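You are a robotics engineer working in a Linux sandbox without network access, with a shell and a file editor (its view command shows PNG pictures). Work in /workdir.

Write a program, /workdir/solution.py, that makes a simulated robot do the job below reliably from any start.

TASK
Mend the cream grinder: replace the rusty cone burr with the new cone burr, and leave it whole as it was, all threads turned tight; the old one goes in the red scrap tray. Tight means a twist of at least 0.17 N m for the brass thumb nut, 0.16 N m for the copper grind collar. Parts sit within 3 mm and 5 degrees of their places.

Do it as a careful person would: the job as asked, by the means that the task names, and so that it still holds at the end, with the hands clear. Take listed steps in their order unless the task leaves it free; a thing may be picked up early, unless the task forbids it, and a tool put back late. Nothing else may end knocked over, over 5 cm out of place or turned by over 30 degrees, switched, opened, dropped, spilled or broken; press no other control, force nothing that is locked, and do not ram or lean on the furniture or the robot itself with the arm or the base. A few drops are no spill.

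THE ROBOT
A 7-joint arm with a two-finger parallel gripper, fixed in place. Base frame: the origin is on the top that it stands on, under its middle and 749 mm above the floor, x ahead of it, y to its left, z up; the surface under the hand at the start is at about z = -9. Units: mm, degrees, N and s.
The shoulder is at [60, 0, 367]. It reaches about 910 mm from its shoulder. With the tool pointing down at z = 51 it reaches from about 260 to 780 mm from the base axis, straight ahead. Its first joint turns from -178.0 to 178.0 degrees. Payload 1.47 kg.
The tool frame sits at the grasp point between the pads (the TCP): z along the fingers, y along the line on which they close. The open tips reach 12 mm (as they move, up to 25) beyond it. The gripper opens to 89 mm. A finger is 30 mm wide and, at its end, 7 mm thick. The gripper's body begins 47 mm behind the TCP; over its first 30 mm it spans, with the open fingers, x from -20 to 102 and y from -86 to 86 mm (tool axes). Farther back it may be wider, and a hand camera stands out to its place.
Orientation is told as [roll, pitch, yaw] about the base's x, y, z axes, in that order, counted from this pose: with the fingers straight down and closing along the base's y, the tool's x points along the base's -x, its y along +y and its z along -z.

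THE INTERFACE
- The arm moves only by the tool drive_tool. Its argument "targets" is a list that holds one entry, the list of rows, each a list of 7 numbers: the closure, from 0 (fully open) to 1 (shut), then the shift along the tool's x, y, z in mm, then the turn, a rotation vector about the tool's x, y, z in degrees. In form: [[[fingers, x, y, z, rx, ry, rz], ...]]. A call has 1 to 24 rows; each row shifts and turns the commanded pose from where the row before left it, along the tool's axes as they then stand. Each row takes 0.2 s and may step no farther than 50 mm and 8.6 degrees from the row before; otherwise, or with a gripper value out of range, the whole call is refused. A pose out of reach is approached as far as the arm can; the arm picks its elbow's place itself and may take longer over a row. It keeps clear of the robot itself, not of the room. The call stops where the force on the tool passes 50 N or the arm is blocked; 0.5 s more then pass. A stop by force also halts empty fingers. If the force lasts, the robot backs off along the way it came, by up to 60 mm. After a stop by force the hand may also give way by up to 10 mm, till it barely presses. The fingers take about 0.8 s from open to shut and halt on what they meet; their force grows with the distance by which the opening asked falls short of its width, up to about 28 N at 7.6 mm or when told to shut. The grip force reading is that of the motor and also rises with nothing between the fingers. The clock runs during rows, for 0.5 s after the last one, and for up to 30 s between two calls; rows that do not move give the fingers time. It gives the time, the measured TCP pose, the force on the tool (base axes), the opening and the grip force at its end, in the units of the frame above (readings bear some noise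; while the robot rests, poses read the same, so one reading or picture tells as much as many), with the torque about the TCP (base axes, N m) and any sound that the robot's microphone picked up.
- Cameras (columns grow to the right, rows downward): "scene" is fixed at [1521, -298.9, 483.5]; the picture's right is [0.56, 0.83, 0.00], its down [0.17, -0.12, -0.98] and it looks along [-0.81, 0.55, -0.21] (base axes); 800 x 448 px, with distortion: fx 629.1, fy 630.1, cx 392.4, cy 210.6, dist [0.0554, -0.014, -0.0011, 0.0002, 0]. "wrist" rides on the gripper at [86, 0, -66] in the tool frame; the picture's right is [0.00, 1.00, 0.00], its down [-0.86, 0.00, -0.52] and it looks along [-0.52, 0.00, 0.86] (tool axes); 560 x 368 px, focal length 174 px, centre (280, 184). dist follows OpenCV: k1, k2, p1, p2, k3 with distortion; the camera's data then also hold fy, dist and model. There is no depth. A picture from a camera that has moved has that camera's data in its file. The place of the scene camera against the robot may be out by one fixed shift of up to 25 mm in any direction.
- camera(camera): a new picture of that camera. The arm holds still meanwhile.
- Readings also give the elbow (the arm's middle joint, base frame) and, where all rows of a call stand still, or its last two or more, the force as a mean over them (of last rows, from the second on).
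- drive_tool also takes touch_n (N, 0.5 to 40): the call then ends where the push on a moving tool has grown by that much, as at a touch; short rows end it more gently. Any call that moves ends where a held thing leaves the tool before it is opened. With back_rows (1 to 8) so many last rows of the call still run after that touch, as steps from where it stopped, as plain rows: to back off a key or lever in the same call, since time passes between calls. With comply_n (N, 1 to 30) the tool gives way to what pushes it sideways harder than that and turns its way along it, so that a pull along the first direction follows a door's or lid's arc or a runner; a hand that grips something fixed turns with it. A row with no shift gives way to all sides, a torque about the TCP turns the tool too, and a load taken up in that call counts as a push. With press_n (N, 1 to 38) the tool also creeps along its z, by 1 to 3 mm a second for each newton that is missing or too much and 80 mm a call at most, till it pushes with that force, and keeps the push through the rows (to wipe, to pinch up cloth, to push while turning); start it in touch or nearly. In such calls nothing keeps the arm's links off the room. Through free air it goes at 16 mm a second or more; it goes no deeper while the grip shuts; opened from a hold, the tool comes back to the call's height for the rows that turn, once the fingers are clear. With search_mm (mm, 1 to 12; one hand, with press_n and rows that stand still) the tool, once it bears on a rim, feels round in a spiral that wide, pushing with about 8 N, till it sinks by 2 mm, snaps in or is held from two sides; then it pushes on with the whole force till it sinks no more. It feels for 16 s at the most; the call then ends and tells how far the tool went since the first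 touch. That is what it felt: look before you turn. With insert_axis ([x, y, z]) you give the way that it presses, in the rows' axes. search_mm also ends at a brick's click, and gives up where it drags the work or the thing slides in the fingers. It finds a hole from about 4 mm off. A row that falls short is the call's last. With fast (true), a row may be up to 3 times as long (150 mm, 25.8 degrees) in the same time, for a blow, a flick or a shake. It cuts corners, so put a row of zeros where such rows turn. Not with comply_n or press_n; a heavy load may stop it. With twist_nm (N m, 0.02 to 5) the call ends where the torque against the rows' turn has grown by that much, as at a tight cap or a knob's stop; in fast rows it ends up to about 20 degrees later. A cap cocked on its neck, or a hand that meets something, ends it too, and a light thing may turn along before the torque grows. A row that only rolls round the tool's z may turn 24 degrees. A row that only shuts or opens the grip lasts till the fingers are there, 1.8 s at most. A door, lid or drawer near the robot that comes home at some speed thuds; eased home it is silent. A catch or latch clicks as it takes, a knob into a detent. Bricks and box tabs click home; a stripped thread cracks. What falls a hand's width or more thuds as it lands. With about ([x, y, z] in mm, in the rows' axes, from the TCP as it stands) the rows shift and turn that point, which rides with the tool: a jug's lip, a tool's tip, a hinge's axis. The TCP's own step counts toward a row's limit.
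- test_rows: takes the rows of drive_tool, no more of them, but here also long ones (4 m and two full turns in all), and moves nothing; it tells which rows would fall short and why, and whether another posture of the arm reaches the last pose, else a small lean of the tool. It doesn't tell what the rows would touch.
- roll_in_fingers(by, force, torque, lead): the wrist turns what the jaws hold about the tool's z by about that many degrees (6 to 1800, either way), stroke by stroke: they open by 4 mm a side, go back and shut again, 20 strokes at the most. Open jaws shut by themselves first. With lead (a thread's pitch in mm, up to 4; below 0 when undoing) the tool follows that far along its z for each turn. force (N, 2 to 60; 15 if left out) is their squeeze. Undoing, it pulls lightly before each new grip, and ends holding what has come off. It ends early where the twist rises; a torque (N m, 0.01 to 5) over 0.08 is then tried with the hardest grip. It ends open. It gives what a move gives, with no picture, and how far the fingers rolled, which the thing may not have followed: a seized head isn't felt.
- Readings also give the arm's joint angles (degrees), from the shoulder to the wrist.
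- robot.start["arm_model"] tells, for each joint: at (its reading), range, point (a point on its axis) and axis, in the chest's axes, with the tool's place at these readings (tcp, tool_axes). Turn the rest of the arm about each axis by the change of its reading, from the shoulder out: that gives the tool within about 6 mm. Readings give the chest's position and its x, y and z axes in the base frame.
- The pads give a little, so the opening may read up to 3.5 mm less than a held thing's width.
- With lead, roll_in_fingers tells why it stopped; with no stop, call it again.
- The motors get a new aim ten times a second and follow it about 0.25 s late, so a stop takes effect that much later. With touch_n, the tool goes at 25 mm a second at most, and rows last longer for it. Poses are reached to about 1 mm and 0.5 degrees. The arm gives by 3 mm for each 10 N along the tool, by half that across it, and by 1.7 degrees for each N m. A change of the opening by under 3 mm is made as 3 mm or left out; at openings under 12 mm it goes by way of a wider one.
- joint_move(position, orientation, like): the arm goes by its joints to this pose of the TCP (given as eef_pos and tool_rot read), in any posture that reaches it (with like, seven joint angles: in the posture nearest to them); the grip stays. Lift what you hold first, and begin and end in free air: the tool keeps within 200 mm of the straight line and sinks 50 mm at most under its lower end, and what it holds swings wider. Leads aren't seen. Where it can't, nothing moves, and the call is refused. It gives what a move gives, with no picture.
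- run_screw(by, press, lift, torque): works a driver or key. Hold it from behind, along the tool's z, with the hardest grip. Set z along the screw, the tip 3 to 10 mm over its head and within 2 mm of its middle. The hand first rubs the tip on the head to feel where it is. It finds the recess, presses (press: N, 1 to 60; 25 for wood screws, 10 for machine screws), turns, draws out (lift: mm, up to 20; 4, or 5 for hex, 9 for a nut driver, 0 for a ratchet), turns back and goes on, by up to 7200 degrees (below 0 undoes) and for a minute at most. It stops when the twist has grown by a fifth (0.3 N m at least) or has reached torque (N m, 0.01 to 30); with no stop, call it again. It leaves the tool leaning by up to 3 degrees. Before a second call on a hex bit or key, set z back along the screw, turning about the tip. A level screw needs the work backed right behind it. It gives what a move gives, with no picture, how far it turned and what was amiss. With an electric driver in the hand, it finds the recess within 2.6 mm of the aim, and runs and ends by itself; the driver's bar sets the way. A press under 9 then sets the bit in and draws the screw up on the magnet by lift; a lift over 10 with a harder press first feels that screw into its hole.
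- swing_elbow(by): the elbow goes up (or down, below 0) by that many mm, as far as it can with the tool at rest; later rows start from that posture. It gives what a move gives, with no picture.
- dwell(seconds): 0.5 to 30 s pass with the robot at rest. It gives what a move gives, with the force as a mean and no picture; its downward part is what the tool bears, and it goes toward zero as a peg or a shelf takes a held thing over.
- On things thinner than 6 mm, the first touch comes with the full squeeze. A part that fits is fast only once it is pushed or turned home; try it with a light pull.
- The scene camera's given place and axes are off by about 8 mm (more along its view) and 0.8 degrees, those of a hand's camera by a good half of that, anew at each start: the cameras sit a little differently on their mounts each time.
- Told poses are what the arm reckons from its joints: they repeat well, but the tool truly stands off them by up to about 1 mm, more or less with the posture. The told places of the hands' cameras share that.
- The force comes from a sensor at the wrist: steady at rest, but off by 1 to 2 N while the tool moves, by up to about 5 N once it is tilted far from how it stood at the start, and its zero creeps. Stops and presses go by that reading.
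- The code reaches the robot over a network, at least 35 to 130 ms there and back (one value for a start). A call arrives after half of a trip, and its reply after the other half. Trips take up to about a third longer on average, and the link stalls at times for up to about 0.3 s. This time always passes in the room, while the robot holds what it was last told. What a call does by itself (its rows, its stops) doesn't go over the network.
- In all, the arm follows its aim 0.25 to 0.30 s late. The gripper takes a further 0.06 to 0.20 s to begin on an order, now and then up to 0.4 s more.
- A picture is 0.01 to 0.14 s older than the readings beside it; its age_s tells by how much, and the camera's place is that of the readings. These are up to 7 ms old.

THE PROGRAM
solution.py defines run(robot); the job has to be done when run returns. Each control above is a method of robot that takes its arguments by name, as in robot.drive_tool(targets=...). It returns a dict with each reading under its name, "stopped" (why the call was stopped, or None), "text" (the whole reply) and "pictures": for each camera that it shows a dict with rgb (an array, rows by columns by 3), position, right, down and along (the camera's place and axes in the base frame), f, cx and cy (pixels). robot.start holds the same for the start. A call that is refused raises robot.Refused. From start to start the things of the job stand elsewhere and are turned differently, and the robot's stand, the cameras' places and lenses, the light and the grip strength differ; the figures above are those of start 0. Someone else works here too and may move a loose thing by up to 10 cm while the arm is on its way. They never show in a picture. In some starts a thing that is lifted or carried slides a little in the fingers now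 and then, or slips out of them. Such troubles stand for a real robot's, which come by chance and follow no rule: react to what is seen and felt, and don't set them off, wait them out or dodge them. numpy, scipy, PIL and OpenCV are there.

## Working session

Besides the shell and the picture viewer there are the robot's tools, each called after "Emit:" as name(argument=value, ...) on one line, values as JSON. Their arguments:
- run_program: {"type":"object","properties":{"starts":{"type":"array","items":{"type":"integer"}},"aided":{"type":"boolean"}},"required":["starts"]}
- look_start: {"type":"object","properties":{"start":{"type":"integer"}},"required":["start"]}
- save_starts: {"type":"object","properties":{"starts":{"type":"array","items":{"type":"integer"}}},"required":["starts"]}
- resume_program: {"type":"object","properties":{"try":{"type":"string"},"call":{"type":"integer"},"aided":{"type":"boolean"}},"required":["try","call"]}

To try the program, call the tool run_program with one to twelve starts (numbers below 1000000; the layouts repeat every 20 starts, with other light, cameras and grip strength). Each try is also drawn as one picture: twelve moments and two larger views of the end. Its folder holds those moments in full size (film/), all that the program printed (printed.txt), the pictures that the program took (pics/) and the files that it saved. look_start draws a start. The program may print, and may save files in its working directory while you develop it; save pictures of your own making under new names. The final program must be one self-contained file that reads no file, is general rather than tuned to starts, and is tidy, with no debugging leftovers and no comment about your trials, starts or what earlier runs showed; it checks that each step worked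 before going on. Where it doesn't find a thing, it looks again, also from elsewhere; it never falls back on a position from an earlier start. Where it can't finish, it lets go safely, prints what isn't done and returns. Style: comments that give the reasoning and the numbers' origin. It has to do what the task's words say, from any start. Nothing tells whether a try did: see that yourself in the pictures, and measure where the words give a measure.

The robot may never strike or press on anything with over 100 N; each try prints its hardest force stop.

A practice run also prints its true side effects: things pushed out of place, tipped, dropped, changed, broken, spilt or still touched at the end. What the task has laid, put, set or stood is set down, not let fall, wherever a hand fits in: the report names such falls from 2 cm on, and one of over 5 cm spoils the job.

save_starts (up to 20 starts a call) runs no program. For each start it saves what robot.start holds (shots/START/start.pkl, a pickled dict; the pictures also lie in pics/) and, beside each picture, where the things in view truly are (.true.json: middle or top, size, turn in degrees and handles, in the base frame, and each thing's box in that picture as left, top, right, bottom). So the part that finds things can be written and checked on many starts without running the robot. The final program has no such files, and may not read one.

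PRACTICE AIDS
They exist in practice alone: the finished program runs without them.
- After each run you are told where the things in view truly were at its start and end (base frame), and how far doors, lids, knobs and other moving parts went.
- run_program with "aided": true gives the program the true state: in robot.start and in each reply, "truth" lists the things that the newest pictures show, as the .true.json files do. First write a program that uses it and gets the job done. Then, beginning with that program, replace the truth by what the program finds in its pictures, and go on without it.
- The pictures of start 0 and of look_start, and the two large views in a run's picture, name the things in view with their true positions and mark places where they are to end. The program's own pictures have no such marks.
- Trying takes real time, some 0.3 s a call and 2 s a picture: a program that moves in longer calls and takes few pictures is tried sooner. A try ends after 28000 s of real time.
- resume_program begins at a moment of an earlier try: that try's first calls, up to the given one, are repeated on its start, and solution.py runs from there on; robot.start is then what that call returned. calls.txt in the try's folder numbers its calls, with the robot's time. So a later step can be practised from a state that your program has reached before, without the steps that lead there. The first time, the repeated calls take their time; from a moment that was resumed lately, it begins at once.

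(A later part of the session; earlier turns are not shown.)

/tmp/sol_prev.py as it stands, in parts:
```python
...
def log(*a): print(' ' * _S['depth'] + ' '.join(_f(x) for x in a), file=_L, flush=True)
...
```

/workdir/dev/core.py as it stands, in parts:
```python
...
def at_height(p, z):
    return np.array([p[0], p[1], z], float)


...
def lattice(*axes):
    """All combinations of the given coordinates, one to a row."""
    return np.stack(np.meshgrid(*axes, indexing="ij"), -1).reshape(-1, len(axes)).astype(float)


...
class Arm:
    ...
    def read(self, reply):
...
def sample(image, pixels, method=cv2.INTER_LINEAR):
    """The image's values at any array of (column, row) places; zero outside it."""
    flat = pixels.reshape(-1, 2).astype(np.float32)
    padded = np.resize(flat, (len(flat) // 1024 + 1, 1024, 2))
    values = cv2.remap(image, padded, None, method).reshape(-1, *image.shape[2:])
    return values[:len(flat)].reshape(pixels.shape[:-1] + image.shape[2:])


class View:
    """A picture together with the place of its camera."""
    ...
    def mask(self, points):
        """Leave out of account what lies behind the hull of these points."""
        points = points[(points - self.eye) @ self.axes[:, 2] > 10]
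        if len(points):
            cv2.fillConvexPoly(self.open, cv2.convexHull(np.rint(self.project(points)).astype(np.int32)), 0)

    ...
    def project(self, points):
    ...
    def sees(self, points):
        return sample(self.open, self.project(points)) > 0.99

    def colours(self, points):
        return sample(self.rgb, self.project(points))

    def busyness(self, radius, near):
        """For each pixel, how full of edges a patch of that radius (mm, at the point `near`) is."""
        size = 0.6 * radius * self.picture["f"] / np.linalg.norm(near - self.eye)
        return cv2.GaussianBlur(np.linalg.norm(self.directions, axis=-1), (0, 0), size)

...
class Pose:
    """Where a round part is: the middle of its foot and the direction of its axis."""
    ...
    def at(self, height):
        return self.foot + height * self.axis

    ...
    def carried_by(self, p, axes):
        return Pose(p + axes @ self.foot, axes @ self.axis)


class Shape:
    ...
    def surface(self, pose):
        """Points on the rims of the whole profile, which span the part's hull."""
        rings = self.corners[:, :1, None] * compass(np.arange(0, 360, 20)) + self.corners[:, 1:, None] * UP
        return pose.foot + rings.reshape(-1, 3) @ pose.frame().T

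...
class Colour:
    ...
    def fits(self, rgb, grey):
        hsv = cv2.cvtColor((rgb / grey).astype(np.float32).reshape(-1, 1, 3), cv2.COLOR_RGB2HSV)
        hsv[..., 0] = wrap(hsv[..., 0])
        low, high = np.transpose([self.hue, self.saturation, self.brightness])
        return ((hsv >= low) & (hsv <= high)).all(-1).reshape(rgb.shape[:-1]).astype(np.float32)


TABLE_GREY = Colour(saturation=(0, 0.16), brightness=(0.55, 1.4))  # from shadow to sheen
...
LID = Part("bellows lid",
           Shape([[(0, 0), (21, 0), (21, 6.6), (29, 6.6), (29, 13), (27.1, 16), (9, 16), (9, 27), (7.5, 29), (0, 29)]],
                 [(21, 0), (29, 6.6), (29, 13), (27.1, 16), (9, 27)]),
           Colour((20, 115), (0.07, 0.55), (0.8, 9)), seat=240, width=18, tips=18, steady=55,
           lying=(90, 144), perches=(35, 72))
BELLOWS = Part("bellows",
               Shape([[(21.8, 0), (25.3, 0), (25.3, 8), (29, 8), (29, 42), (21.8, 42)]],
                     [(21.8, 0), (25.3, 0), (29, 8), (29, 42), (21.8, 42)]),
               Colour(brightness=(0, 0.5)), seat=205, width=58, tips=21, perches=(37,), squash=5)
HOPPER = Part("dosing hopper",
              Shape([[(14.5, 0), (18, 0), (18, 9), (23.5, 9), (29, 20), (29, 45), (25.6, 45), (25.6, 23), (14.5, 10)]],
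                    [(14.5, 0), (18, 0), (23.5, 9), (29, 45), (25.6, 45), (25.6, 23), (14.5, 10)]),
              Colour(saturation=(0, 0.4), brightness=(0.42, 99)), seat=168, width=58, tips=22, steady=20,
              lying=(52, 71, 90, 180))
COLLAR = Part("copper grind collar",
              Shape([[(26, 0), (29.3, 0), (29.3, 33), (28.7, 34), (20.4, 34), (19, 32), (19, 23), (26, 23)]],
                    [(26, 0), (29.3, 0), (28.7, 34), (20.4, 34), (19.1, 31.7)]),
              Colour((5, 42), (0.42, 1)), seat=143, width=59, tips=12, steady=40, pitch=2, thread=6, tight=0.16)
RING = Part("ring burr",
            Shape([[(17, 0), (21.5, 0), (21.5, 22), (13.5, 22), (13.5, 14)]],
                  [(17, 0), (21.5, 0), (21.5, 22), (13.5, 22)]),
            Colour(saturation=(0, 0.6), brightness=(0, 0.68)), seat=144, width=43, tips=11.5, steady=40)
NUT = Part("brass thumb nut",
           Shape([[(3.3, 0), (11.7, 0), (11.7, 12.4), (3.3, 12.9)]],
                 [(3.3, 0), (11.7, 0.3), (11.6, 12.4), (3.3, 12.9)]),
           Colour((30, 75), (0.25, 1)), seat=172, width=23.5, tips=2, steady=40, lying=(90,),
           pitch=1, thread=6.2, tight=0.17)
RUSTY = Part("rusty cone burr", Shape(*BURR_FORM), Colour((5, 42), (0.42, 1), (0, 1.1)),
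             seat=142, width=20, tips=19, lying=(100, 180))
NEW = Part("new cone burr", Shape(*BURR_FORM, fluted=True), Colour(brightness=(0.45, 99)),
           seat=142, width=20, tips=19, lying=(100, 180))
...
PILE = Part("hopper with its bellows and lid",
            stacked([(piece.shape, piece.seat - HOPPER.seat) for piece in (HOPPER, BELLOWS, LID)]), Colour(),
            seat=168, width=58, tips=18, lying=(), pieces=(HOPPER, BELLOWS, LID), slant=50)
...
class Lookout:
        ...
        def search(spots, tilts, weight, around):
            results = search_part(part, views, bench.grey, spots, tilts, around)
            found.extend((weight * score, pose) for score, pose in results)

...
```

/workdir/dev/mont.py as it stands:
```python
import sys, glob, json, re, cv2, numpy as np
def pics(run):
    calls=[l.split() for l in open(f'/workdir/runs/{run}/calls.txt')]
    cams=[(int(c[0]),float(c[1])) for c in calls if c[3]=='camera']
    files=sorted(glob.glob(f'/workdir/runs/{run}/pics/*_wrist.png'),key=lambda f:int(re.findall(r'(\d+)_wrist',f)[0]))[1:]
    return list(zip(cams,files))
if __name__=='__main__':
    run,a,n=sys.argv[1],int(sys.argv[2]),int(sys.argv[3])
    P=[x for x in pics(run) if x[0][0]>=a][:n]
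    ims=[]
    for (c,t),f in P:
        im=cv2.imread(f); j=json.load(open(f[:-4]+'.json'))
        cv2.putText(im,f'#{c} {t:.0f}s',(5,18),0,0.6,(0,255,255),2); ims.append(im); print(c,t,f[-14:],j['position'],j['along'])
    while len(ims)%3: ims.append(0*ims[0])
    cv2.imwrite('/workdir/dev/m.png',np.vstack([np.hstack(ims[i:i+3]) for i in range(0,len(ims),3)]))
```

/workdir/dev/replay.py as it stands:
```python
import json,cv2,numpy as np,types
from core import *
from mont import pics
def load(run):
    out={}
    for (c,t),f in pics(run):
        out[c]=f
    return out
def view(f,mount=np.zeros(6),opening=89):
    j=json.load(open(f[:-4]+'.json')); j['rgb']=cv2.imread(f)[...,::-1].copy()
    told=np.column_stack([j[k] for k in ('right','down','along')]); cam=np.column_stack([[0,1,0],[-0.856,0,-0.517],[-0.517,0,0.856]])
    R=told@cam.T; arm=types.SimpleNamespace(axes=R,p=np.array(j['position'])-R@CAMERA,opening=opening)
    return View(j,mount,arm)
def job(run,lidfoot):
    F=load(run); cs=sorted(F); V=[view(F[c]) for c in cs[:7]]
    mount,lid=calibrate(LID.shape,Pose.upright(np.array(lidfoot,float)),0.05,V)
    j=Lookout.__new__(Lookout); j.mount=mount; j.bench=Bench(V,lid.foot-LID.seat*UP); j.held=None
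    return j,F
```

```bash
cd /workdir/dev; python3 - <<'E'
from replay import *
import glob,pickle,re
def measure(v,spot,part,grey):
    patch=spot+(part.shape.radius+10)*lattice(*[np.linspace(-1,1,13)]*2,[0]); s=v.sees(patch)
    g=TABLE_GREY.fits(v.colours(patch[s]),grey).mean()
    v.directions*=cv2.erode(v.open,np.ones((13,13)))[...,None]
    busy=sample(v.busyness(12,spot),v.project(patch[s]))
    return round(float(s.mean()),2),round(float(g),2),round(float(busy.max()),3)
j,F=job('081_start200',(421,316,234.5))
print('bad',measure(view(F[123],j.mount,59),np.array([248,275,j.bench.z]),COLLAR,j.bench.grey))
P={p.name:p for p in (PILE,COLLAR,RING,NUT,NEW,RUSTY,LID,BELLOWS,HOPPER)}
out=[]
for f in sorted(glob.glob('../runs/0[5-7][049]_*/log.txt')):
    L=open(f).read().split('\n')
    for i,l in enumerate(L):
        m=re.search(r'pic (\d+) park',l)
        if m and '>set_down' in L[i+1]:
            try: D=pickle.load(open(glob.glob(f[:-7]+f'p{int(m.group(1)):03d}_*')[0],'rb'))
            except Exception: continue
            p=np.array([float(x) for x in re.findall(r'\[(.*?)\]',L[i+1])[0].split()]); part=P[D['held']]; ih=Pose(*D['in_hand'])
            spot=at_height(p+D['R']@ih.at(part.shape.height/2),D['bench']['axis'][2])
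            v=View(D,D['mount'],types.SimpleNamespace(p=D['p'],axes=D['R'],opening=D['opening']))
            v.mask(part.shape.surface(ih.carried_by(D['p'],D['R'])))
            out.append((*measure(v,spot,part,D['bench']['grey']),part.name[:10],f.split('/')[2],m.group(1)))
A=np.array([o[:3] for o in out]); print(len(A)); print(np.percentile(A,[0,5,50,95,100],axis=0))
for o in sorted(out,key=lambda o:-o[2])[:8]: print(o)
for o in sorted(out,key=lambda o:o[1])[:5]: print(o)
E
grep -c 'nowhere to be seen' ../runs/0[5-7]*/printed.txt | grep -v ':0' | while IFS=: read f n; do echo $f $n $(grep 'nowhere' $f | sort | uniq -c | cut -c1-60 | tr '\n' '|') $(tail -1 $f | cut -c1-30); done | cut -c1-260
```

```text
bad (1.0, 0.88, 0.349)
180
[[0.35   0.98   0.038 ]
 [0.8    0.99   0.049 ]
 [1.     1.     0.069 ]
 [1.     1.     0.1144]
 [1.     1.     0.165 ]]
(0.95, 0.98, 0.165, 'hopper wit', '070_start61', '27')
(1.0, 1.0, 0.151, 'hopper wit', '074_start50', '18')
(0.94, 0.99, 0.143, 'hopper wit', '069_start5001', '21')
(1.0, 1.0, 0.141, 'ring burr', '059_start85', '32')
(0.88, 1.0, 0.139, 'hopper wit', '054_start81', '21')
(1.0, 1.0, 0.129, 'ring burr', '054_start83', '19')
(0.97, 1.0, 0.129, 'hopper wit', '074_start72', '21')
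(0.98, 1.0, 0.123, 'hopper wit', '070_start72', '21')
(0.87, 0.98, 0.061, 'hopper wit', '054_start90', '18')
(0.95, 0.98, 0.165, 'hopper wit', '070_start61', '27')
(0.98, 0.99, 0.09, 'copper gri', '054_start90', '20')
(0.98, 0.99, 0.069, 'copper gri', '054_start92', '32')
(0.96, 0.99, 0.049, 'hopper wit', '054_start99', '15')
../runs/053_start78/printed.txt 1 1 Trying again: the rusty cone burr is nowhere to be s| The grinder is mended.
../runs/054_start83/printed.txt 2 1 Giving up: the new cone burr is nowhere to be seen.| 1 Trying again: the new cone burr is nowhere to be see| Not done: fit the new cone bur
../runs/054_start94/printed.txt 3 1 Giving up: the ring burr is nowhere to be seen.| 2 Trying again: the ring burr is nowhere to be seen.| Not done: fit the ring burr; f
../runs/059_start95/printed.txt 4 1 Giving up: the grinder is nowhere to be seen.| 3 Trying again: the grinder is nowhere to be seen.| Not done: find the grinder and
../runs/069_start91/printed.txt 1 1 Trying again: the copper grind collar is nowhere to | Not done: fit the new cone bur
../runs/070_start74/printed.txt 6 1 Giving up: the bellows lid is nowhere to be seen.| 1 Going on piece by piece: the hopper with its bellows| 2 Trying again: the bellows lid is nowhere to be seen.| 2 Trying again: the hopper with its bellows and lid is| Not d
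../runs/074_start50/printed.txt 7 1 Giving up: the dosing hopper is nowhere to be seen.| 1 Going on piece by piece: the hopper with its bellows| 3 Trying again: the dosing hopper is nowhere to be see| 2 Trying again: the hopper with its bellows and lid is| Not
```

```bash
cd /workdir/dev; for r in 053_start78 069_start91; do echo == $r; n=$(grep -n 'nowhere' ../runs/$r/log.txt | head -1 | cut -d: -f1); tail -n +$n ../runs/$r/log.txt | grep '!!\|>find\|>examine\|=resting\|>shift\|>take' | head -8 | cut -c1-170; done; diff <(cat src/[0-9]*.py) final_081.py && echo same
```

```text
== 053_start78
 !!find Trouble('the rusty cone burr is nowhere to be seen')
 >find rusty
  >examine rusty [445.2 -267.6 177.1]
   =resting_places rusty -> ((0.32, P([446.7 -266.7 136.1] t3.3@-160)), (0.29, P([439.9 -276.6 145.4] t24.1@62)), (0.25, P([432.7 -266.8 141.7] t25.3@-3)), (0.25, P([445.
  =resting_places rusty -> ((0.33, P([446.8 -267.0 136.7] t3.3@-170)), (0.28, P([432.4 -267.5 140.6] t24.9@1)), (0.24, P([439.0 -275.7 145.8] t22.0@46)), (0.24, P([445.9 
  >examine rusty [445.9 -267.2 151.6]
   =resting_places rusty -> ((0.34, P([446.8 -267.0 136.7] t3.4@-168)), (0.28, P([432.2 -268.1 140.0] t24.8@3)), (0.25, P([446.1 -264.0 146.7] t1.0@174)), (0.25, P([437.5
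  >find rusty
== 069_start91
  !!find Trouble('the copper grind collar is nowhere to be seen')
>take_off collar
  >find collar
   =resting_places collar -> ((0.24, P([429.3 532.5 35.3] t89.9@-101)), (0.20, P([420.9 533.2 34.2] t88.6@-87)), (0.19, P([425.3 534.1 27.1] t89.9@-102)), (0.19, P([415.6
   >examine collar [426.0 515.8 35.3]
    =resting_places collar -> ((0.25, P([418.8 501.5 27.2] t89.7@85)), (0.24, P([420.7 536.2 35.7] t92.7@-100)), (0.21, P([421.9 534.8 26.5] t89.6@-103)), (0.19, P([420.1
   =resting_places collar -> ((0.17, P([190.3 325.7 19.0] t58.0@-35)), (0.16, P([187.6 322.0 19.2] t58.0@-35)), (0.16, P([199.5 339.8 19.4] t57.8@-33)), (0.13, P([166.9 3
   =resting_places collar -> ((0.25, P([194.8 283.7 19.6] t60.7@142)), (0.21, P([196.0 284.9 20.7] t61.0@152)), (0.18, P([212.5 284.9 19.6] t55.0@142)), (0.14, P([163.2 3
same
```

```bash
cd /workdir/dev; ls; wc -l src/*; cat src/30_things.py
```

```text
base.py
build.sh
burrset.py
cams.npy
core.py
core_old.py
ctx.sh
data.py
e1.py
e2.py
e3.py
e4.py
e5.py
e6.py
e7.py
ed.py
final_046.py
final_049.py
final_076.py
final_081.py
lg.py
lint.py
m.png
mont.py
mounts.pkl
probe_twist.py
replay.py
shapes0.py
sheet.py
src
src_v1
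src_v2
src_v3
src_v4
src_v5
src_v6
src_v7
src_v8
src_v9
t_8.py
t_burr.py
t_cal.py
t_cams.py
t_dbg.py
t_far.py
t_find.py
t_find2.py
t_grey.py
t_grey2.py
t_held.py
t_held2.py
t_leaf.py
t_leaf2.py
t_lid.py
t_mos.py
t_near.py
t_neck.py
t_park.py
t_plan.py
t_plate.py
t_reg.py
t_rim.py
t_scan.py
t_scan2.py
t_seat.py
t_seat2.py
t_seq.py
t_slides.py
t_st.py
t_stand.py
t_tab.py
trace.py
util.py
x_bel.py
x_bel2.py
x_burr.py
x_drop.py
x_drop2.py
x_drop3.py
x_droppile.py
x_droppile2.py
x_el.py
x_end.py
x_extra.py
x_groups.py
x_mast.py
x_pile.py
x_probe.py
x_rel.py
x_seat.py
x_slip.py
x_stop.py
x_test.py
    84 src/00_head.py
   372 src/10_arm.py
   328 src/20_vision.py
   420 src/30_things.py
   295 src/40_look.py
   323 src/50_handle.py
   360 src/60_job.py
  2182 total
# ---------------------------------------------------------------- the parts and the table

@dataclass
class Colour:
    """Ranges of hue, saturation and brightness, taken against the grey of the table.

    Dividing by the table's colour removes the camera's cast and the light's strength.
    """
    hue: tuple = (-180, 180)
    saturation: tuple = (0, 1)
    brightness: tuple = (0, 99)

    def fits(self, rgb, grey):
        hsv = cv2.cvtColor((rgb / grey).astype(np.float32).reshape(-1, 1, 3), cv2.COLOR_RGB2HSV)
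        hsv[..., 0] = wrap(hsv[..., 0])
        low, high = np.transpose([self.hue, self.saturation, self.brightness])
        return ((hsv >= low) & (hsv <= high)).all(-1).reshape(rgb.shape[:-1]).astype(np.float32)


TABLE_GREY = Colour(saturation=(0, 0.16), brightness=(0.55, 1.4))  # from shadow to sheen


@dataclass(eq=False)
class Part:
    name: str
    shape: Shape
    colour: Colour
    seat: float   # height of its foot over the table when it is in the grinder
    width: float  # where the fingers take it
    tips: float   # height of the fingertips over its foot when they do
    steady: float = 30.0      # a tilt from which it safely drops back onto its foot
    lying: tuple = (90, 180)  # tilts at which it comes to rest if it falls over
    perches: tuple = ()       # heights at which it may ride on parts that have come down with it
    squash: float = 0.0       # how far it is squeezed, if it is too soft for the full grip
    pitch: float = 0.0        # of its thread, if it has one,
    thread: float = 0.0       # the length of that thread,
    tight: float = 0.0        # and the twist that the task asks for
    pieces: tuple = ()        # the loose parts that it is piled up from, if any
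    slant: float = 0.0        # how far from the vertical the fingers come at it

    @property
    def gape(self):
        """The opening with which the fingers pass over it."""
        return min(self.width + 24, FULL_OPENING)

    def grip(self, pose, heading):
        """The tool's pose, as (p, axes), when the fingers hold the part standing upright at `pose`."""
        axes = hand(heading) @ rot(EY * self.slant)
        # Of slanted pads only the upper corners pass the axis; the rest stays off the parts above and below.
        tips = pose.foot + self.tips * UP - 4 * at_height(axes[:, 2], 0)
        return tips - tip_reach(self.width - 2) * axes[:, 2], axes

    @cached_property
    def holds(self):
        """Ways for it to sit between the pads, as (cost, slant, pose in the tool's frame, width)."""
        shape, found = self.shape, []
        widest = shape.corners[shape.corners[:, 0] > shape.radius - 0.1, 1].mean()
        usual = (self.tips + shape.height) / 2 + 1
        for extra, height, width in ((0, usual, self.width), (40, widest, 2 * shape.radius)):
            tip = tip_reach(width)
            pad = lattice(np.linspace(-15, 15, 11), [width / 2 + 1.5], tip - np.arange(0, 40, 3))
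            for slant in range(-180, 180, 5):
                axis = rot(EY * slant) @ -UP
                for off_middle, depth in ((0, 12), (0, 6), (5, 6), (-5, 6), (9.5, 5.5), (-9.5, 5.5)):
                    pose = Pose([off_middle, 0, tip - depth] - height * axis, axis)
                    if not shape.contains((pad - pose.foot) @ pose.frame()).any():  # nothing wider is in the way
                        found.append((extra + abs(off_middle) - depth, slant, pose, width))
        return found


BURR_FORM = ([[(4.2, 0), (15, 0), (15, 3), (10, 19), (10, 30), (4.2, 30)]],
             [(15, 0), (10.2, 30), (4.3, 30), (4.2, 0)])
LID = Part("bellows lid",
           Shape([[(0, 0), (21, 0), (21, 6.6), (29, 6.6), (29, 13), (27.1, 16), (9, 16), (9, 27), (7.5, 29), (0, 29)]],
                 [(21, 0), (29, 6.6), (29, 13), (27.1, 16), (9, 27)]),
           Colour((20, 115), (0.07, 0.55), (0.8, 9)), seat=240, width=18, tips=18, steady=55,
           lying=(90, 144), perches=(35, 72))
BELLOWS = Part("bellows",
               Shape([[(21.8, 0), (25.3, 0), (25.3, 8), (29, 8), (29, 42), (21.8, 42)]],
                     [(21.8, 0), (25.3, 0), (29, 8), (29, 42), (21.8, 42)]),
               Colour(brightness=(0, 0.5)), seat=205, width=58, tips=21, perches=(37,), squash=5)
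HOPPER = Part("dosing hopper",
              Shape([[(14.5, 0), (18, 0), (18, 9), (23.5, 9), (29, 20), (29, 45), (25.6, 45), (25.6, 23), (14.5, 10)]],
                    [(14.5, 0), (18, 0), (23.5, 9), (29, 45), (25.6, 45), (25.6, 23), (14.5, 10)]),
              Colour(saturation=(0, 0.4), brightness=(0.42, 99)), seat=168, width=58, tips=22, steady=20,
              lying=(52, 71, 90, 180))
COLLAR = Part("copper grind collar",
              Shape([[(26, 0), (29.3, 0), (29.3, 33), (28.7, 34), (20.4, 34), (19, 32), (19, 23), (26, 23)]],
                    [(26, 0), (29.3, 0), (28.7, 34), (20.4, 34), (19.1, 31.7)]),
              Colour((5, 42), (0.42, 1)), seat=143, width=59, tips=12, steady=40, pitch=2, thread=6, tight=0.16)
RING = Part("ring burr",
            Shape([[(17, 0), (21.5, 0), (21.5, 22), (13.5, 22), (13.5, 14)]],
                  [(17, 0), (21.5, 0), (21.5, 22), (13.5, 22)]),
            Colour(saturation=(0, 0.6), brightness=(0, 0.68)), seat=144, width=43, tips=11.5, steady=40)
NUT = Part("brass thumb nut",
           Shape([[(3.3, 0), (11.7, 0), (11.7, 12.4), (3.3, 12.9)]],
                 [(3.3, 0), (11.7, 0.3), (11.6, 12.4), (3.3, 12.9)]),
           Colour((30, 75), (0.25, 1)), seat=172, width=23.5, tips=2, steady=40, lying=(90,),
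           pitch=1, thread=6.2, tight=0.17)
RUSTY = Part("rusty cone burr", Shape(*BURR_FORM), Colour((5, 42), (0.42, 1), (0, 1.1)),
             seat=142, width=20, tips=19, lying=(100, 180))
NEW = Part("new cone burr", Shape(*BURR_FORM, fluted=True), Colour(brightness=(0.45, 99)),
           seat=142, width=20, tips=19, lying=(100, 180))
# The soft bellows is best left alone, so it rides on the hopper together with its lid. The pile is
# too tall to be reached over; at a slant of 50 degrees the lid stays 5 mm clear of the hand's body.
PILE = Part("hopper with its bellows and lid",
            stacked([(piece.shape, piece.seat - HOPPER.seat) for piece in (HOPPER, BELLOWS, LID)]), Colour(),
            seat=168, width=58, tips=18, lying=(), pieces=(HOPPER, BELLOWS, LID), slant=50)
COVERING = (NUT, RING, COLLAR, PILE)  # what goes on after the cone burr, in order
RANK = {RUSTY: 0, NEW: 0, NUT: 1, RING: 2, COLLAR: 3, PILE: 4, HOPPER: 4, BELLOWS: 5, LID: 6}

# What stays on the grinder's top plate: the threaded neck, and the shaft on its hub.
NECK = Shape([[(16.8, 0), (26, 0), (26, 9.4), (25.6, 10), (23, 10), (23, 2), (16.8, 2)],
              [(0, 0), (4, 0), (4, 29), (3, 30), (3, 40), (0, 40)]],
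             [(12.1, 0), (16.8, 2), (23, 10), (25.6, 10), (3, 39.6)])
PLATE_TOP, NECK_FOOT, NECK_TOP = 140.0, 142.0, 152.0  # heights on the grinder, over the table
TAB_TOP, TAB_OUT = 7.0, 4.5  # how far the ring burr's tabs reach over its foot, and out from its side
TRAY_SIZE, TRAY_RIM, TRAY_FLOOR = (140, 110), 25.0, 4.0
CARD_SIZE, CARD_TOP = (100, 80), 12.0
BASE_SIZE, BASE_AHEAD = (116, 162), 19.0  # the grinder's base, whose middle is ahead of the axis
RED = Colour((-15, 15), (0.55, 1), (0.5, 9))


def rectangle(size, height, middle=(0, 0)):
    """A level panel: its middle and its two half sides."""
    return np.array([(*middle, height), (size[0] / 2, 0, 0), (0, size[1] / 2, 0)], float)


# The leaflet is a sheet, 420 mm wide and 265 mm high, that leans back from its lower edge.
LEAFLET_PANEL = np.array([(0, 76, 136), (210, 0, 0), (0, 76, 129)], float)

# Colour, panel, first step of the search, and the least score that counts as found.
PANELS = {"tray": (RED, rectangle(TRAY_SIZE, TRAY_RIM), 12, 0.55),
          "card": (Colour((24, 48), (0.35, 0.72), (0.8, 9)), rectangle(CARD_SIZE, CARD_TOP), 12, 0.55),
          "leaflet": (Colour(saturation=(0, 0.33), brightness=(1.25, 9)), LEAFLET_PANEL, 24, 0.4)}


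def table_colour(views):
    """The table's grey: the commonest light colour under a high camera, whatever cast the camera has."""
    below = lattice(np.arange(-360, 361, 12), np.arange(-360, 361, 12), [0])
    spots = [at_height(view.eye, 0) + below for view in views]
    rgb = np.vstack([view.colours(points[view.sees(points)]) for view, points in zip(views, spots)]) + 1
    casts = np.rint(100 * np.log(rgb[:, ::2] / rgb[:, 1:2])).astype(int).clip(-99, 99) + 99  # red and blue over green
    counts = np.zeros((199, 199))
    np.add.at(counts, tuple(casts.T), rgb.min(1) ** 2)  # the floor is darker than the table
    common = ndimage.gaussian_filter(counts, 4)[tuple(casts.T)]
    return np.median(rgb[(common > 0.5 * common.max()) & (rgb.max(1) > 75)], 0)


def colour_share(part, pose, views, grey):
    """How much of what should be the part shows its colour."""
    rims = part.shape.surface(pose)
    points = rims + 0.25 * (pose.at(part.shape.height / 2) - rims)
    rgb = np.vstack([view.colours(points)[view.sees(points)] for view in views])
    return float(part.colour.fits(rgb, grey).mean()) if len(rgb) else 0.0


def is_whole(part, pose, views, grey):
    """A pile has much the same outline without its lid, so the lid has to show by its colour."""
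    return not part.pieces or colour_share(LID, Pose(pose.at(LID.seat - part.seat), pose.axis), views, grey) > 0.3


def promising(part, views, spots, near):
    """Those spots at which every view that shows them has enough edges for the part to be there."""
    middles = spots + part.shape.height / 2 * UP
    seen = np.array([view.sees(middles) for view in views])
    busy = np.array([sample(view.busyness(part.shape.radius, near), view.project(middles)) for view in views])
    return spots[seen.any(0) & ((busy > 0.05) | ~seen).all(0)]


def search_part(part, views, grey, spots, tilts=(0,), around=()):
    """Poses in which the part may rest on one of `spots`, best first, as (score, pose)."""
    shape, guesses = part.shape, []
    tiles = np.unique(np.floor(spots / [50, 50, 25]), axis=0, return_inverse=True)[1].ravel()
    for tile in np.unique(tiles):  # within a tile the outline is much the same
        members = spots[tiles == tile]
        centre = members.mean(0)
        for tilt in tilts:
            for yaw in np.linspace(0, 360, int(20 * np.sin(np.radians(tilt))) + 1, endpoint=False):
                pose = shape.resting(centre, tilt, yaw)
                scores = shape.agreement(pose, views, members - centre, 1.0, around)
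                pose = Pose(pose.foot + members[scores.argmax()] - centre, pose.axis)
                guesses.append((scores.max() * min(1, 0.3 + colour_share(part, pose, views, grey)), pose))
    chosen, found = [], []
    for _, pose in sorted(guesses, key=lambda guess: -guess[0]):
        if len(chosen) < 12 and sum(level_distance(pose.foot, other.foot) < 30 for other in chosen) < 4:
            chosen.append(pose)
    for pose in chosen:
        pose = shape.refine(pose, views, np.diag([3, 3, 1.5]), 5 * pose.frame().T[:2], around, (3, 2, 1.5))
        score = shape.agreement(pose, views, around=around)[0] * min(1, 0.4 + colour_share(part, pose, views, grey))
        # The grinder has circles of its own that fit the outline, but a part that is there would cover some.
        found.append((score - 0.8 * sum(shape.shows_through(pose, views, *other) for other in around), pose))
    return sorted(found, key=lambda result: -result[0])


def place_panel(views, maps, panel, spots, margin, half_turn=False):
    """Where a rectangle is that `maps` mark inside its border but not outside: (score, origin, yaw)."""
    ticks = np.linspace(-0.85, 0.85, 6)
    border = np.vstack([lattice(ticks, [-1, 1]), lattice([-1, 1], ticks)])
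    fields = [np.dstack([marks * view.open, view.open]) for view, marks in zip(views, maps)]

    def marked(origins, yaw, outset):
        points = panel[0] + border @ (panel[1:] + outset * unit(panel[1:]))
        points = origins[:, None] + points @ rot(UP * yaw).T
        total = sum(sample(field, view.project(points)) for view, field in zip(views, fields)).sum(1)
        return total[:, 0] / np.maximum(total[:, 1], 0.7 * len(border))

    yaws, turn = np.arange(0, 180 if half_turn else 360, 10.0), 10.0
    for _ in range(4):
        scores = np.array([marked(spots, yaw, -margin) - marked(spots, yaw, margin) for yaw in yaws])
        rows, columns = np.nonzero(scores > scores.max() - 0.01)
        middle = len(rows) // 2
        score, origin, yaw = scores.max(), spots[columns[middle]], yaws[rows[middle]]
        steps = np.linspace(-1, 1, 7)
        if len(spots) > 1:
            spots = origin + margin * lattice(steps, steps, [0])
        yaws, turn, margin = yaw + turn * steps, turn / 2, max(margin / 2, 4)
    return score, origin, yaw


class Bench:
    """What is where: the table, the things on it, the grinder and its parts."""

    CELL = 6.0

    def __init__(self, views, axis):
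        self.z = axis[2]  # of the table's top
        self.grey = table_colour(views)
        self.axis = axis  # where the grinder's axis meets the table
        self.yaw = self.grinder_yaw(views)
        self.fitted = dict.fromkeys((RUSTY, *COVERING), 0.0)  # part: how far it stands over its seat
        self.loose = {}   # part: pose, for those that lie about
        self.lost = {}    # part: where it last was, for those that have to be looked for
        self.spent = []   # places at which setting a part down has failed
        self.panels = {}  # name: (origin, yaw), for tray, card and leaflet
        ticks = np.arange(-700, 701, self.CELL)
        self.cells = (axis + lattice(ticks, ticks, [0])).reshape(len(ticks), len(ticks), 3)
        self.views = []
        self.take_in(views)

    def grinder_yaw(self, views):
        not_table = [1 - TABLE_GREY.fits(view.rgb, self.grey) for view in views]
        return place_panel(views, not_table, rectangle(BASE_SIZE, 8, (0, -BASE_AHEAD)), self.axis[None], 10)[2]

    def refine_yaw(self, view):
        """The straight edges of the top plate give the grinder's turn to half a degree."""
        yaws = self.yaw + np.arange(-25, 25, 0.25)
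        outward = compass(yaws[:, None] + np.arange(0, 360, 90))[:, None, :, None]
        along = np.cross(UP, outward)
        edges = outward * np.arange(41, 52, 0.3)[:, None, None, None] + along * np.linspace(-40, 40, 27)[:, None]
        scores = view.follows(self.axis + PLATE_TOP * UP + edges, along).mean(-1).max(1).mean(1)
        if scores.max() > 0.5:
            self.yaw = yaws[scores.argmax()]

    def find_panel(self, name, views):
        """Note where the tray, the card or the leaflet is. False if these views do not show it."""
        colour, panel, margin, least = PANELS[name]
        maps = [ndimage.grey_closing(colour.fits(view.rgb, self.grey), 7) for view in views]  # fills in print
        stride = int(margin / self.CELL)
        spots = self.cells[::stride, ::stride].reshape(-1, 3)
        spots = spots[sum(sample(marks, view.project(spots)) for view, marks in zip(views, maps)) > 0.5]
        if len(spots) < 2:
            return False
        score, origin, yaw = place_panel(views, maps, panel, spots, margin, name != "leaflet")
        if score > least:
            self.panels[name] = origin, yaw
        return score > least

    def take_in(self, views):
        """Map the bare table, and look for the panels that are still missing."""
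        self.views += views
        bare = sum(view.sees(self.cells) * TABLE_GREY.fits(view.colours(self.cells), self.grey)
                   for view in self.views)
        patches = ndimage.label(ndimage.binary_opening(bare > 0))[0]
        self.bare = patches == np.bincount(patches[patches > 0]).argmax()
        outline = cv2.convexHull(np.argwhere(self.bare)[:, ::-1].astype(np.int32))
        self.table_top = cv2.fillConvexPoly(np.zeros(self.bare.shape, np.uint8), outline, 1) > 0
        for name in PANELS:
            if name not in self.panels:
                self.find_panel(name, self.views)

    def leaflet_points(self):
        origin, yaw = self.panels["leaflet"]
        points = LEAFLET_PANEL[0] + lattice(*[np.linspace(-1, 1, 15)] * 2) @ LEAFLET_PANEL[1:]
        return origin + points @ rot(UP * yaw).T

    def lookup(self, grid, x, y):
        first = self.cells[0, 0]
        return sample(grid.astype(np.float32), np.stack([y - first[1], x - first[0]], -1) / self.CELL)

    def seat(self, part):
        return Pose.upright(self.axis + part.seat * UP)

    def may_be_fitted(self, part):
        """Whether all that belongs under a part is on the grinder, or is lost along with it."""
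        return sum(RANK[other] < RANK[part] for other in (*self.fitted, *self.lost)) == RANK[part] >= len(self.fitted)

    def lose(self, part, near):
        self.forget(part)
        self.lost[part] = near

    def forget(self, part):
        for record in (self.fitted, self.loose, self.lost):
            record.pop(part, None)

    def note(self, part, pose):
        """Record where a part has been seen, which may be back on the grinder."""
        self.forget(part)
        rise = part.shape.surface(pose)[:, 2].max() - self.seat(part).at(part.shape.height)[2]
        if level_distance(pose.foot, self.axis) < 3 and pose.tilt < 5 and -3 < rise < part.thread + 3:
            self.fitted[part] = float(np.clip(rise, 0, part.thread))
            for other in [other for other in self.lost if other in PILE.pieces and RANK[other] < RANK[part]]:
                self.note(other, self.seat(other))  # nothing else could be holding it up
        else:
            self.loose[part] = pose

    def stack(self):
        """The neck and the parts that are now on it, as one shape standing on the top plate."""
        pieces = [(part.shape, part.seat + rise - NECK_FOOT) for part, rise in self.fitted.items()]
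        return stacked([(NECK, 0), *pieces]), Pose.upright(self.axis + NECK_FOOT * UP)

    def stack_top(self):
        return self.z + NECK_FOOT + self.stack()[0].height

    def body_points(self):
        return self.axis + lattice([-45, 45], [-45, 45], [25, PLATE_TOP]) @ rot(UP * self.yaw).T

    def base_corners(self, height):
        signs = np.array([(1, 1, 1), (1, 1, -1), (1, -1, -1), (1, -1, 1)])
        return self.axis + signs @ rectangle(BASE_SIZE, height, (0, -BASE_AHEAD)) @ rot(UP * self.yaw).T

    def known_heights(self, without=None):
        """A height map of the things whose shape and place are known."""
        heights, z = HeightMap(self.z), self.z
        heights.add_box((0, 40), 0, (280, 340), 105)  # the robot's own plate,
        heights.add_post(SHOULDER, 70, 430)           # its column
        heights.add_post((-100, 170), 45, 2000)       # and its mast
        heights.add_box(self.axis - BASE_AHEAD * compass(self.yaw + 90), self.yaw, BASE_SIZE, z + 14)
        heights.add_box(self.axis - 30 * compass(self.yaw + 90), self.yaw, (36, 90), z + 125)  # the spout
        heights.add_box(self.axis, self.yaw, (98, 98), z + PLATE_TOP)
        heights.add_post(self.axis, NECK.radius, z + NECK_TOP)
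        heights.add_post(self.axis, 3, z + NECK_FOOT + NECK.height)
        for part, rise in self.fitted.items():
            if part is not without:
                radius = part.shape.radius if part is LID else part.width / 2
                heights.add_post(self.axis, radius, z + part.seat + rise + part.shape.height)
        if "tray" in self.panels:
            u, v = heights.local(*self.panels["tray"])
            outside = np.maximum(abs(u) - TRAY_SIZE[0] / 2, abs(v) - TRAY_SIZE[1] / 2)
            heights.add(outside < 3, z + np.where(outside > -10, TRAY_RIM, TRAY_FLOOR))
        if "card" in self.panels:
            heights.add_box(*self.panels["card"], CARD_SIZE, z + CARD_TOP)
            heights.add_post(self.panels["card"][0], 5, z + 2 * CARD_TOP)  # its peg
        if "leaflet" in self.panels:
            u, v = heights.local(*self.panels["leaflet"])
            heights.add((abs(u) < 212) & (abs(v - 97) < 99), z + np.minimum(267, 10 + 1.7 * v))
        for part, pose in self.loose.items():
            if part is not without:
                points, middle = part.shape.surface(pose), pose.at(part.shape.height / 2)
                heights.add_post(middle, level_distance(points, middle).max(), points[:, 2].max())
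        return heights

    def clutter(self, heights):
        """The cells of a height map where something unknown, such as cloth, covers the table."""
        known = ndimage.binary_dilation(heights.top > self.z + 1, iterations=4)
        covered = (self.lookup(self.table_top & ~self.bare, heights.x, heights.y) > 0.5) & ~known
        return cv2.morphologyEx(covered.astype(np.uint8), cv2.MORPH_OPEN, np.ones((15, 15), np.uint8)) > 0

    def heights(self, without=None):
        """A height map of all that the arm has to keep clear of, with safe guesses for the unknown."""
        heights = self.known_heights(without)
        clutter = ndimage.binary_dilation(self.clutter(heights), iterations=3)
        if without in self.loose:  # round a part that lies there, the fingers feel their way
            clutter &= np.hypot(*heights.local(self.loose[without].foot, 0)) > without.shape.radius + 55
        heights.add(clutter, self.z + 70)
        off_table = self.lookup(self.table_top, heights.x, heights.y) < 0.5
        beyond = cv2.distanceTransform(off_table.astype(np.uint8), cv2.DIST_L2, 5) * heights.CELL
        heights.add(beyond > 45, self.z + 200)   # a counter may stand beside the table,
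        heights.add(beyond > 170, self.z + 900)  # and anything at all on that
        for part, near in self.lost.items():
            piled = RANK[part] >= RANK[PILE]
            if piled:  # the pieces may still stand on one another there
                heights.add_post(near, PILE.shape.radius, min(near[2], self.z + PILE.shape.height))
            if piled or level_distance(near, self.axis) < 120:  # it may be perched on the grinder
                heights.add_post(self.axis, 55, max(self.stack_top(), self.z + part.seat) + part.shape.height + 20)
        return heights

    def supports(self, near, radius):
        """Spots about a point on which a part may rest, and those from which it may lean on a step."""
        heights = self.known_heights()
        steps = np.arange(-radius, radius + 0.1, 3.0)
        spots = at_height(near, 0) + lattice(steps, steps, [0])
        spots = spots[self.lookup(self.table_top, *spots.T[:2]) > 0.5]
        highest, lowest, step = (heights.lookup(grid, spots)[:, None] for grid in (
            heights.widened(4), ndimage.minimum_filter(heights.top, 7), heights.widened(28)))
        on_cloth = spots[heights.lookup(self.clutter(heights), spots)]
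        leaning = (spots + lowest * UP)[(step - lowest > 4).ravel()]
        cushioned = [on_cloth + (self.z + depth) * UP for depth in (12, 24)]
        return np.vstack([spots + highest * UP, leaning, *cushioned]), leaning

    def free_spots(self, room, elbow_room, spread, near, without=None):
        """Bare places within `spread` of the middle of the arm's reach, nearest first.

        They are `room` from anything at all, and `elbow_room` from what is tall.
        """
        heights = self.heights(without)
        tops = heights.lookup(heights.top, self.cells) - self.z
        good = ndimage.distance_transform_edt(self.bare & (tops < 1)) * self.CELL > room
        good &= ndimage.distance_transform_edt(tops < 80) * self.CELL > elbow_room
        good &= abs(level_distance(self.cells, SHOULDER) - 470) < spread
        for spot in self.spent:
            good &= level_distance(self.cells, spot) > 60
        spots, spaced = self.cells[good], []
        while len(spots):
            past_mast = np.maximum((spots - SHOULDER) @ compass(MAST_SIDE + 90), 0) * (spots[:, 1] > 0)
            spaced.append(spots[(level_distance(spots, near) + 10 * past_mast).argmin()])
            spots = spots[level_distance(spots, spaced[-1]) > 50]
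        return spaced
```

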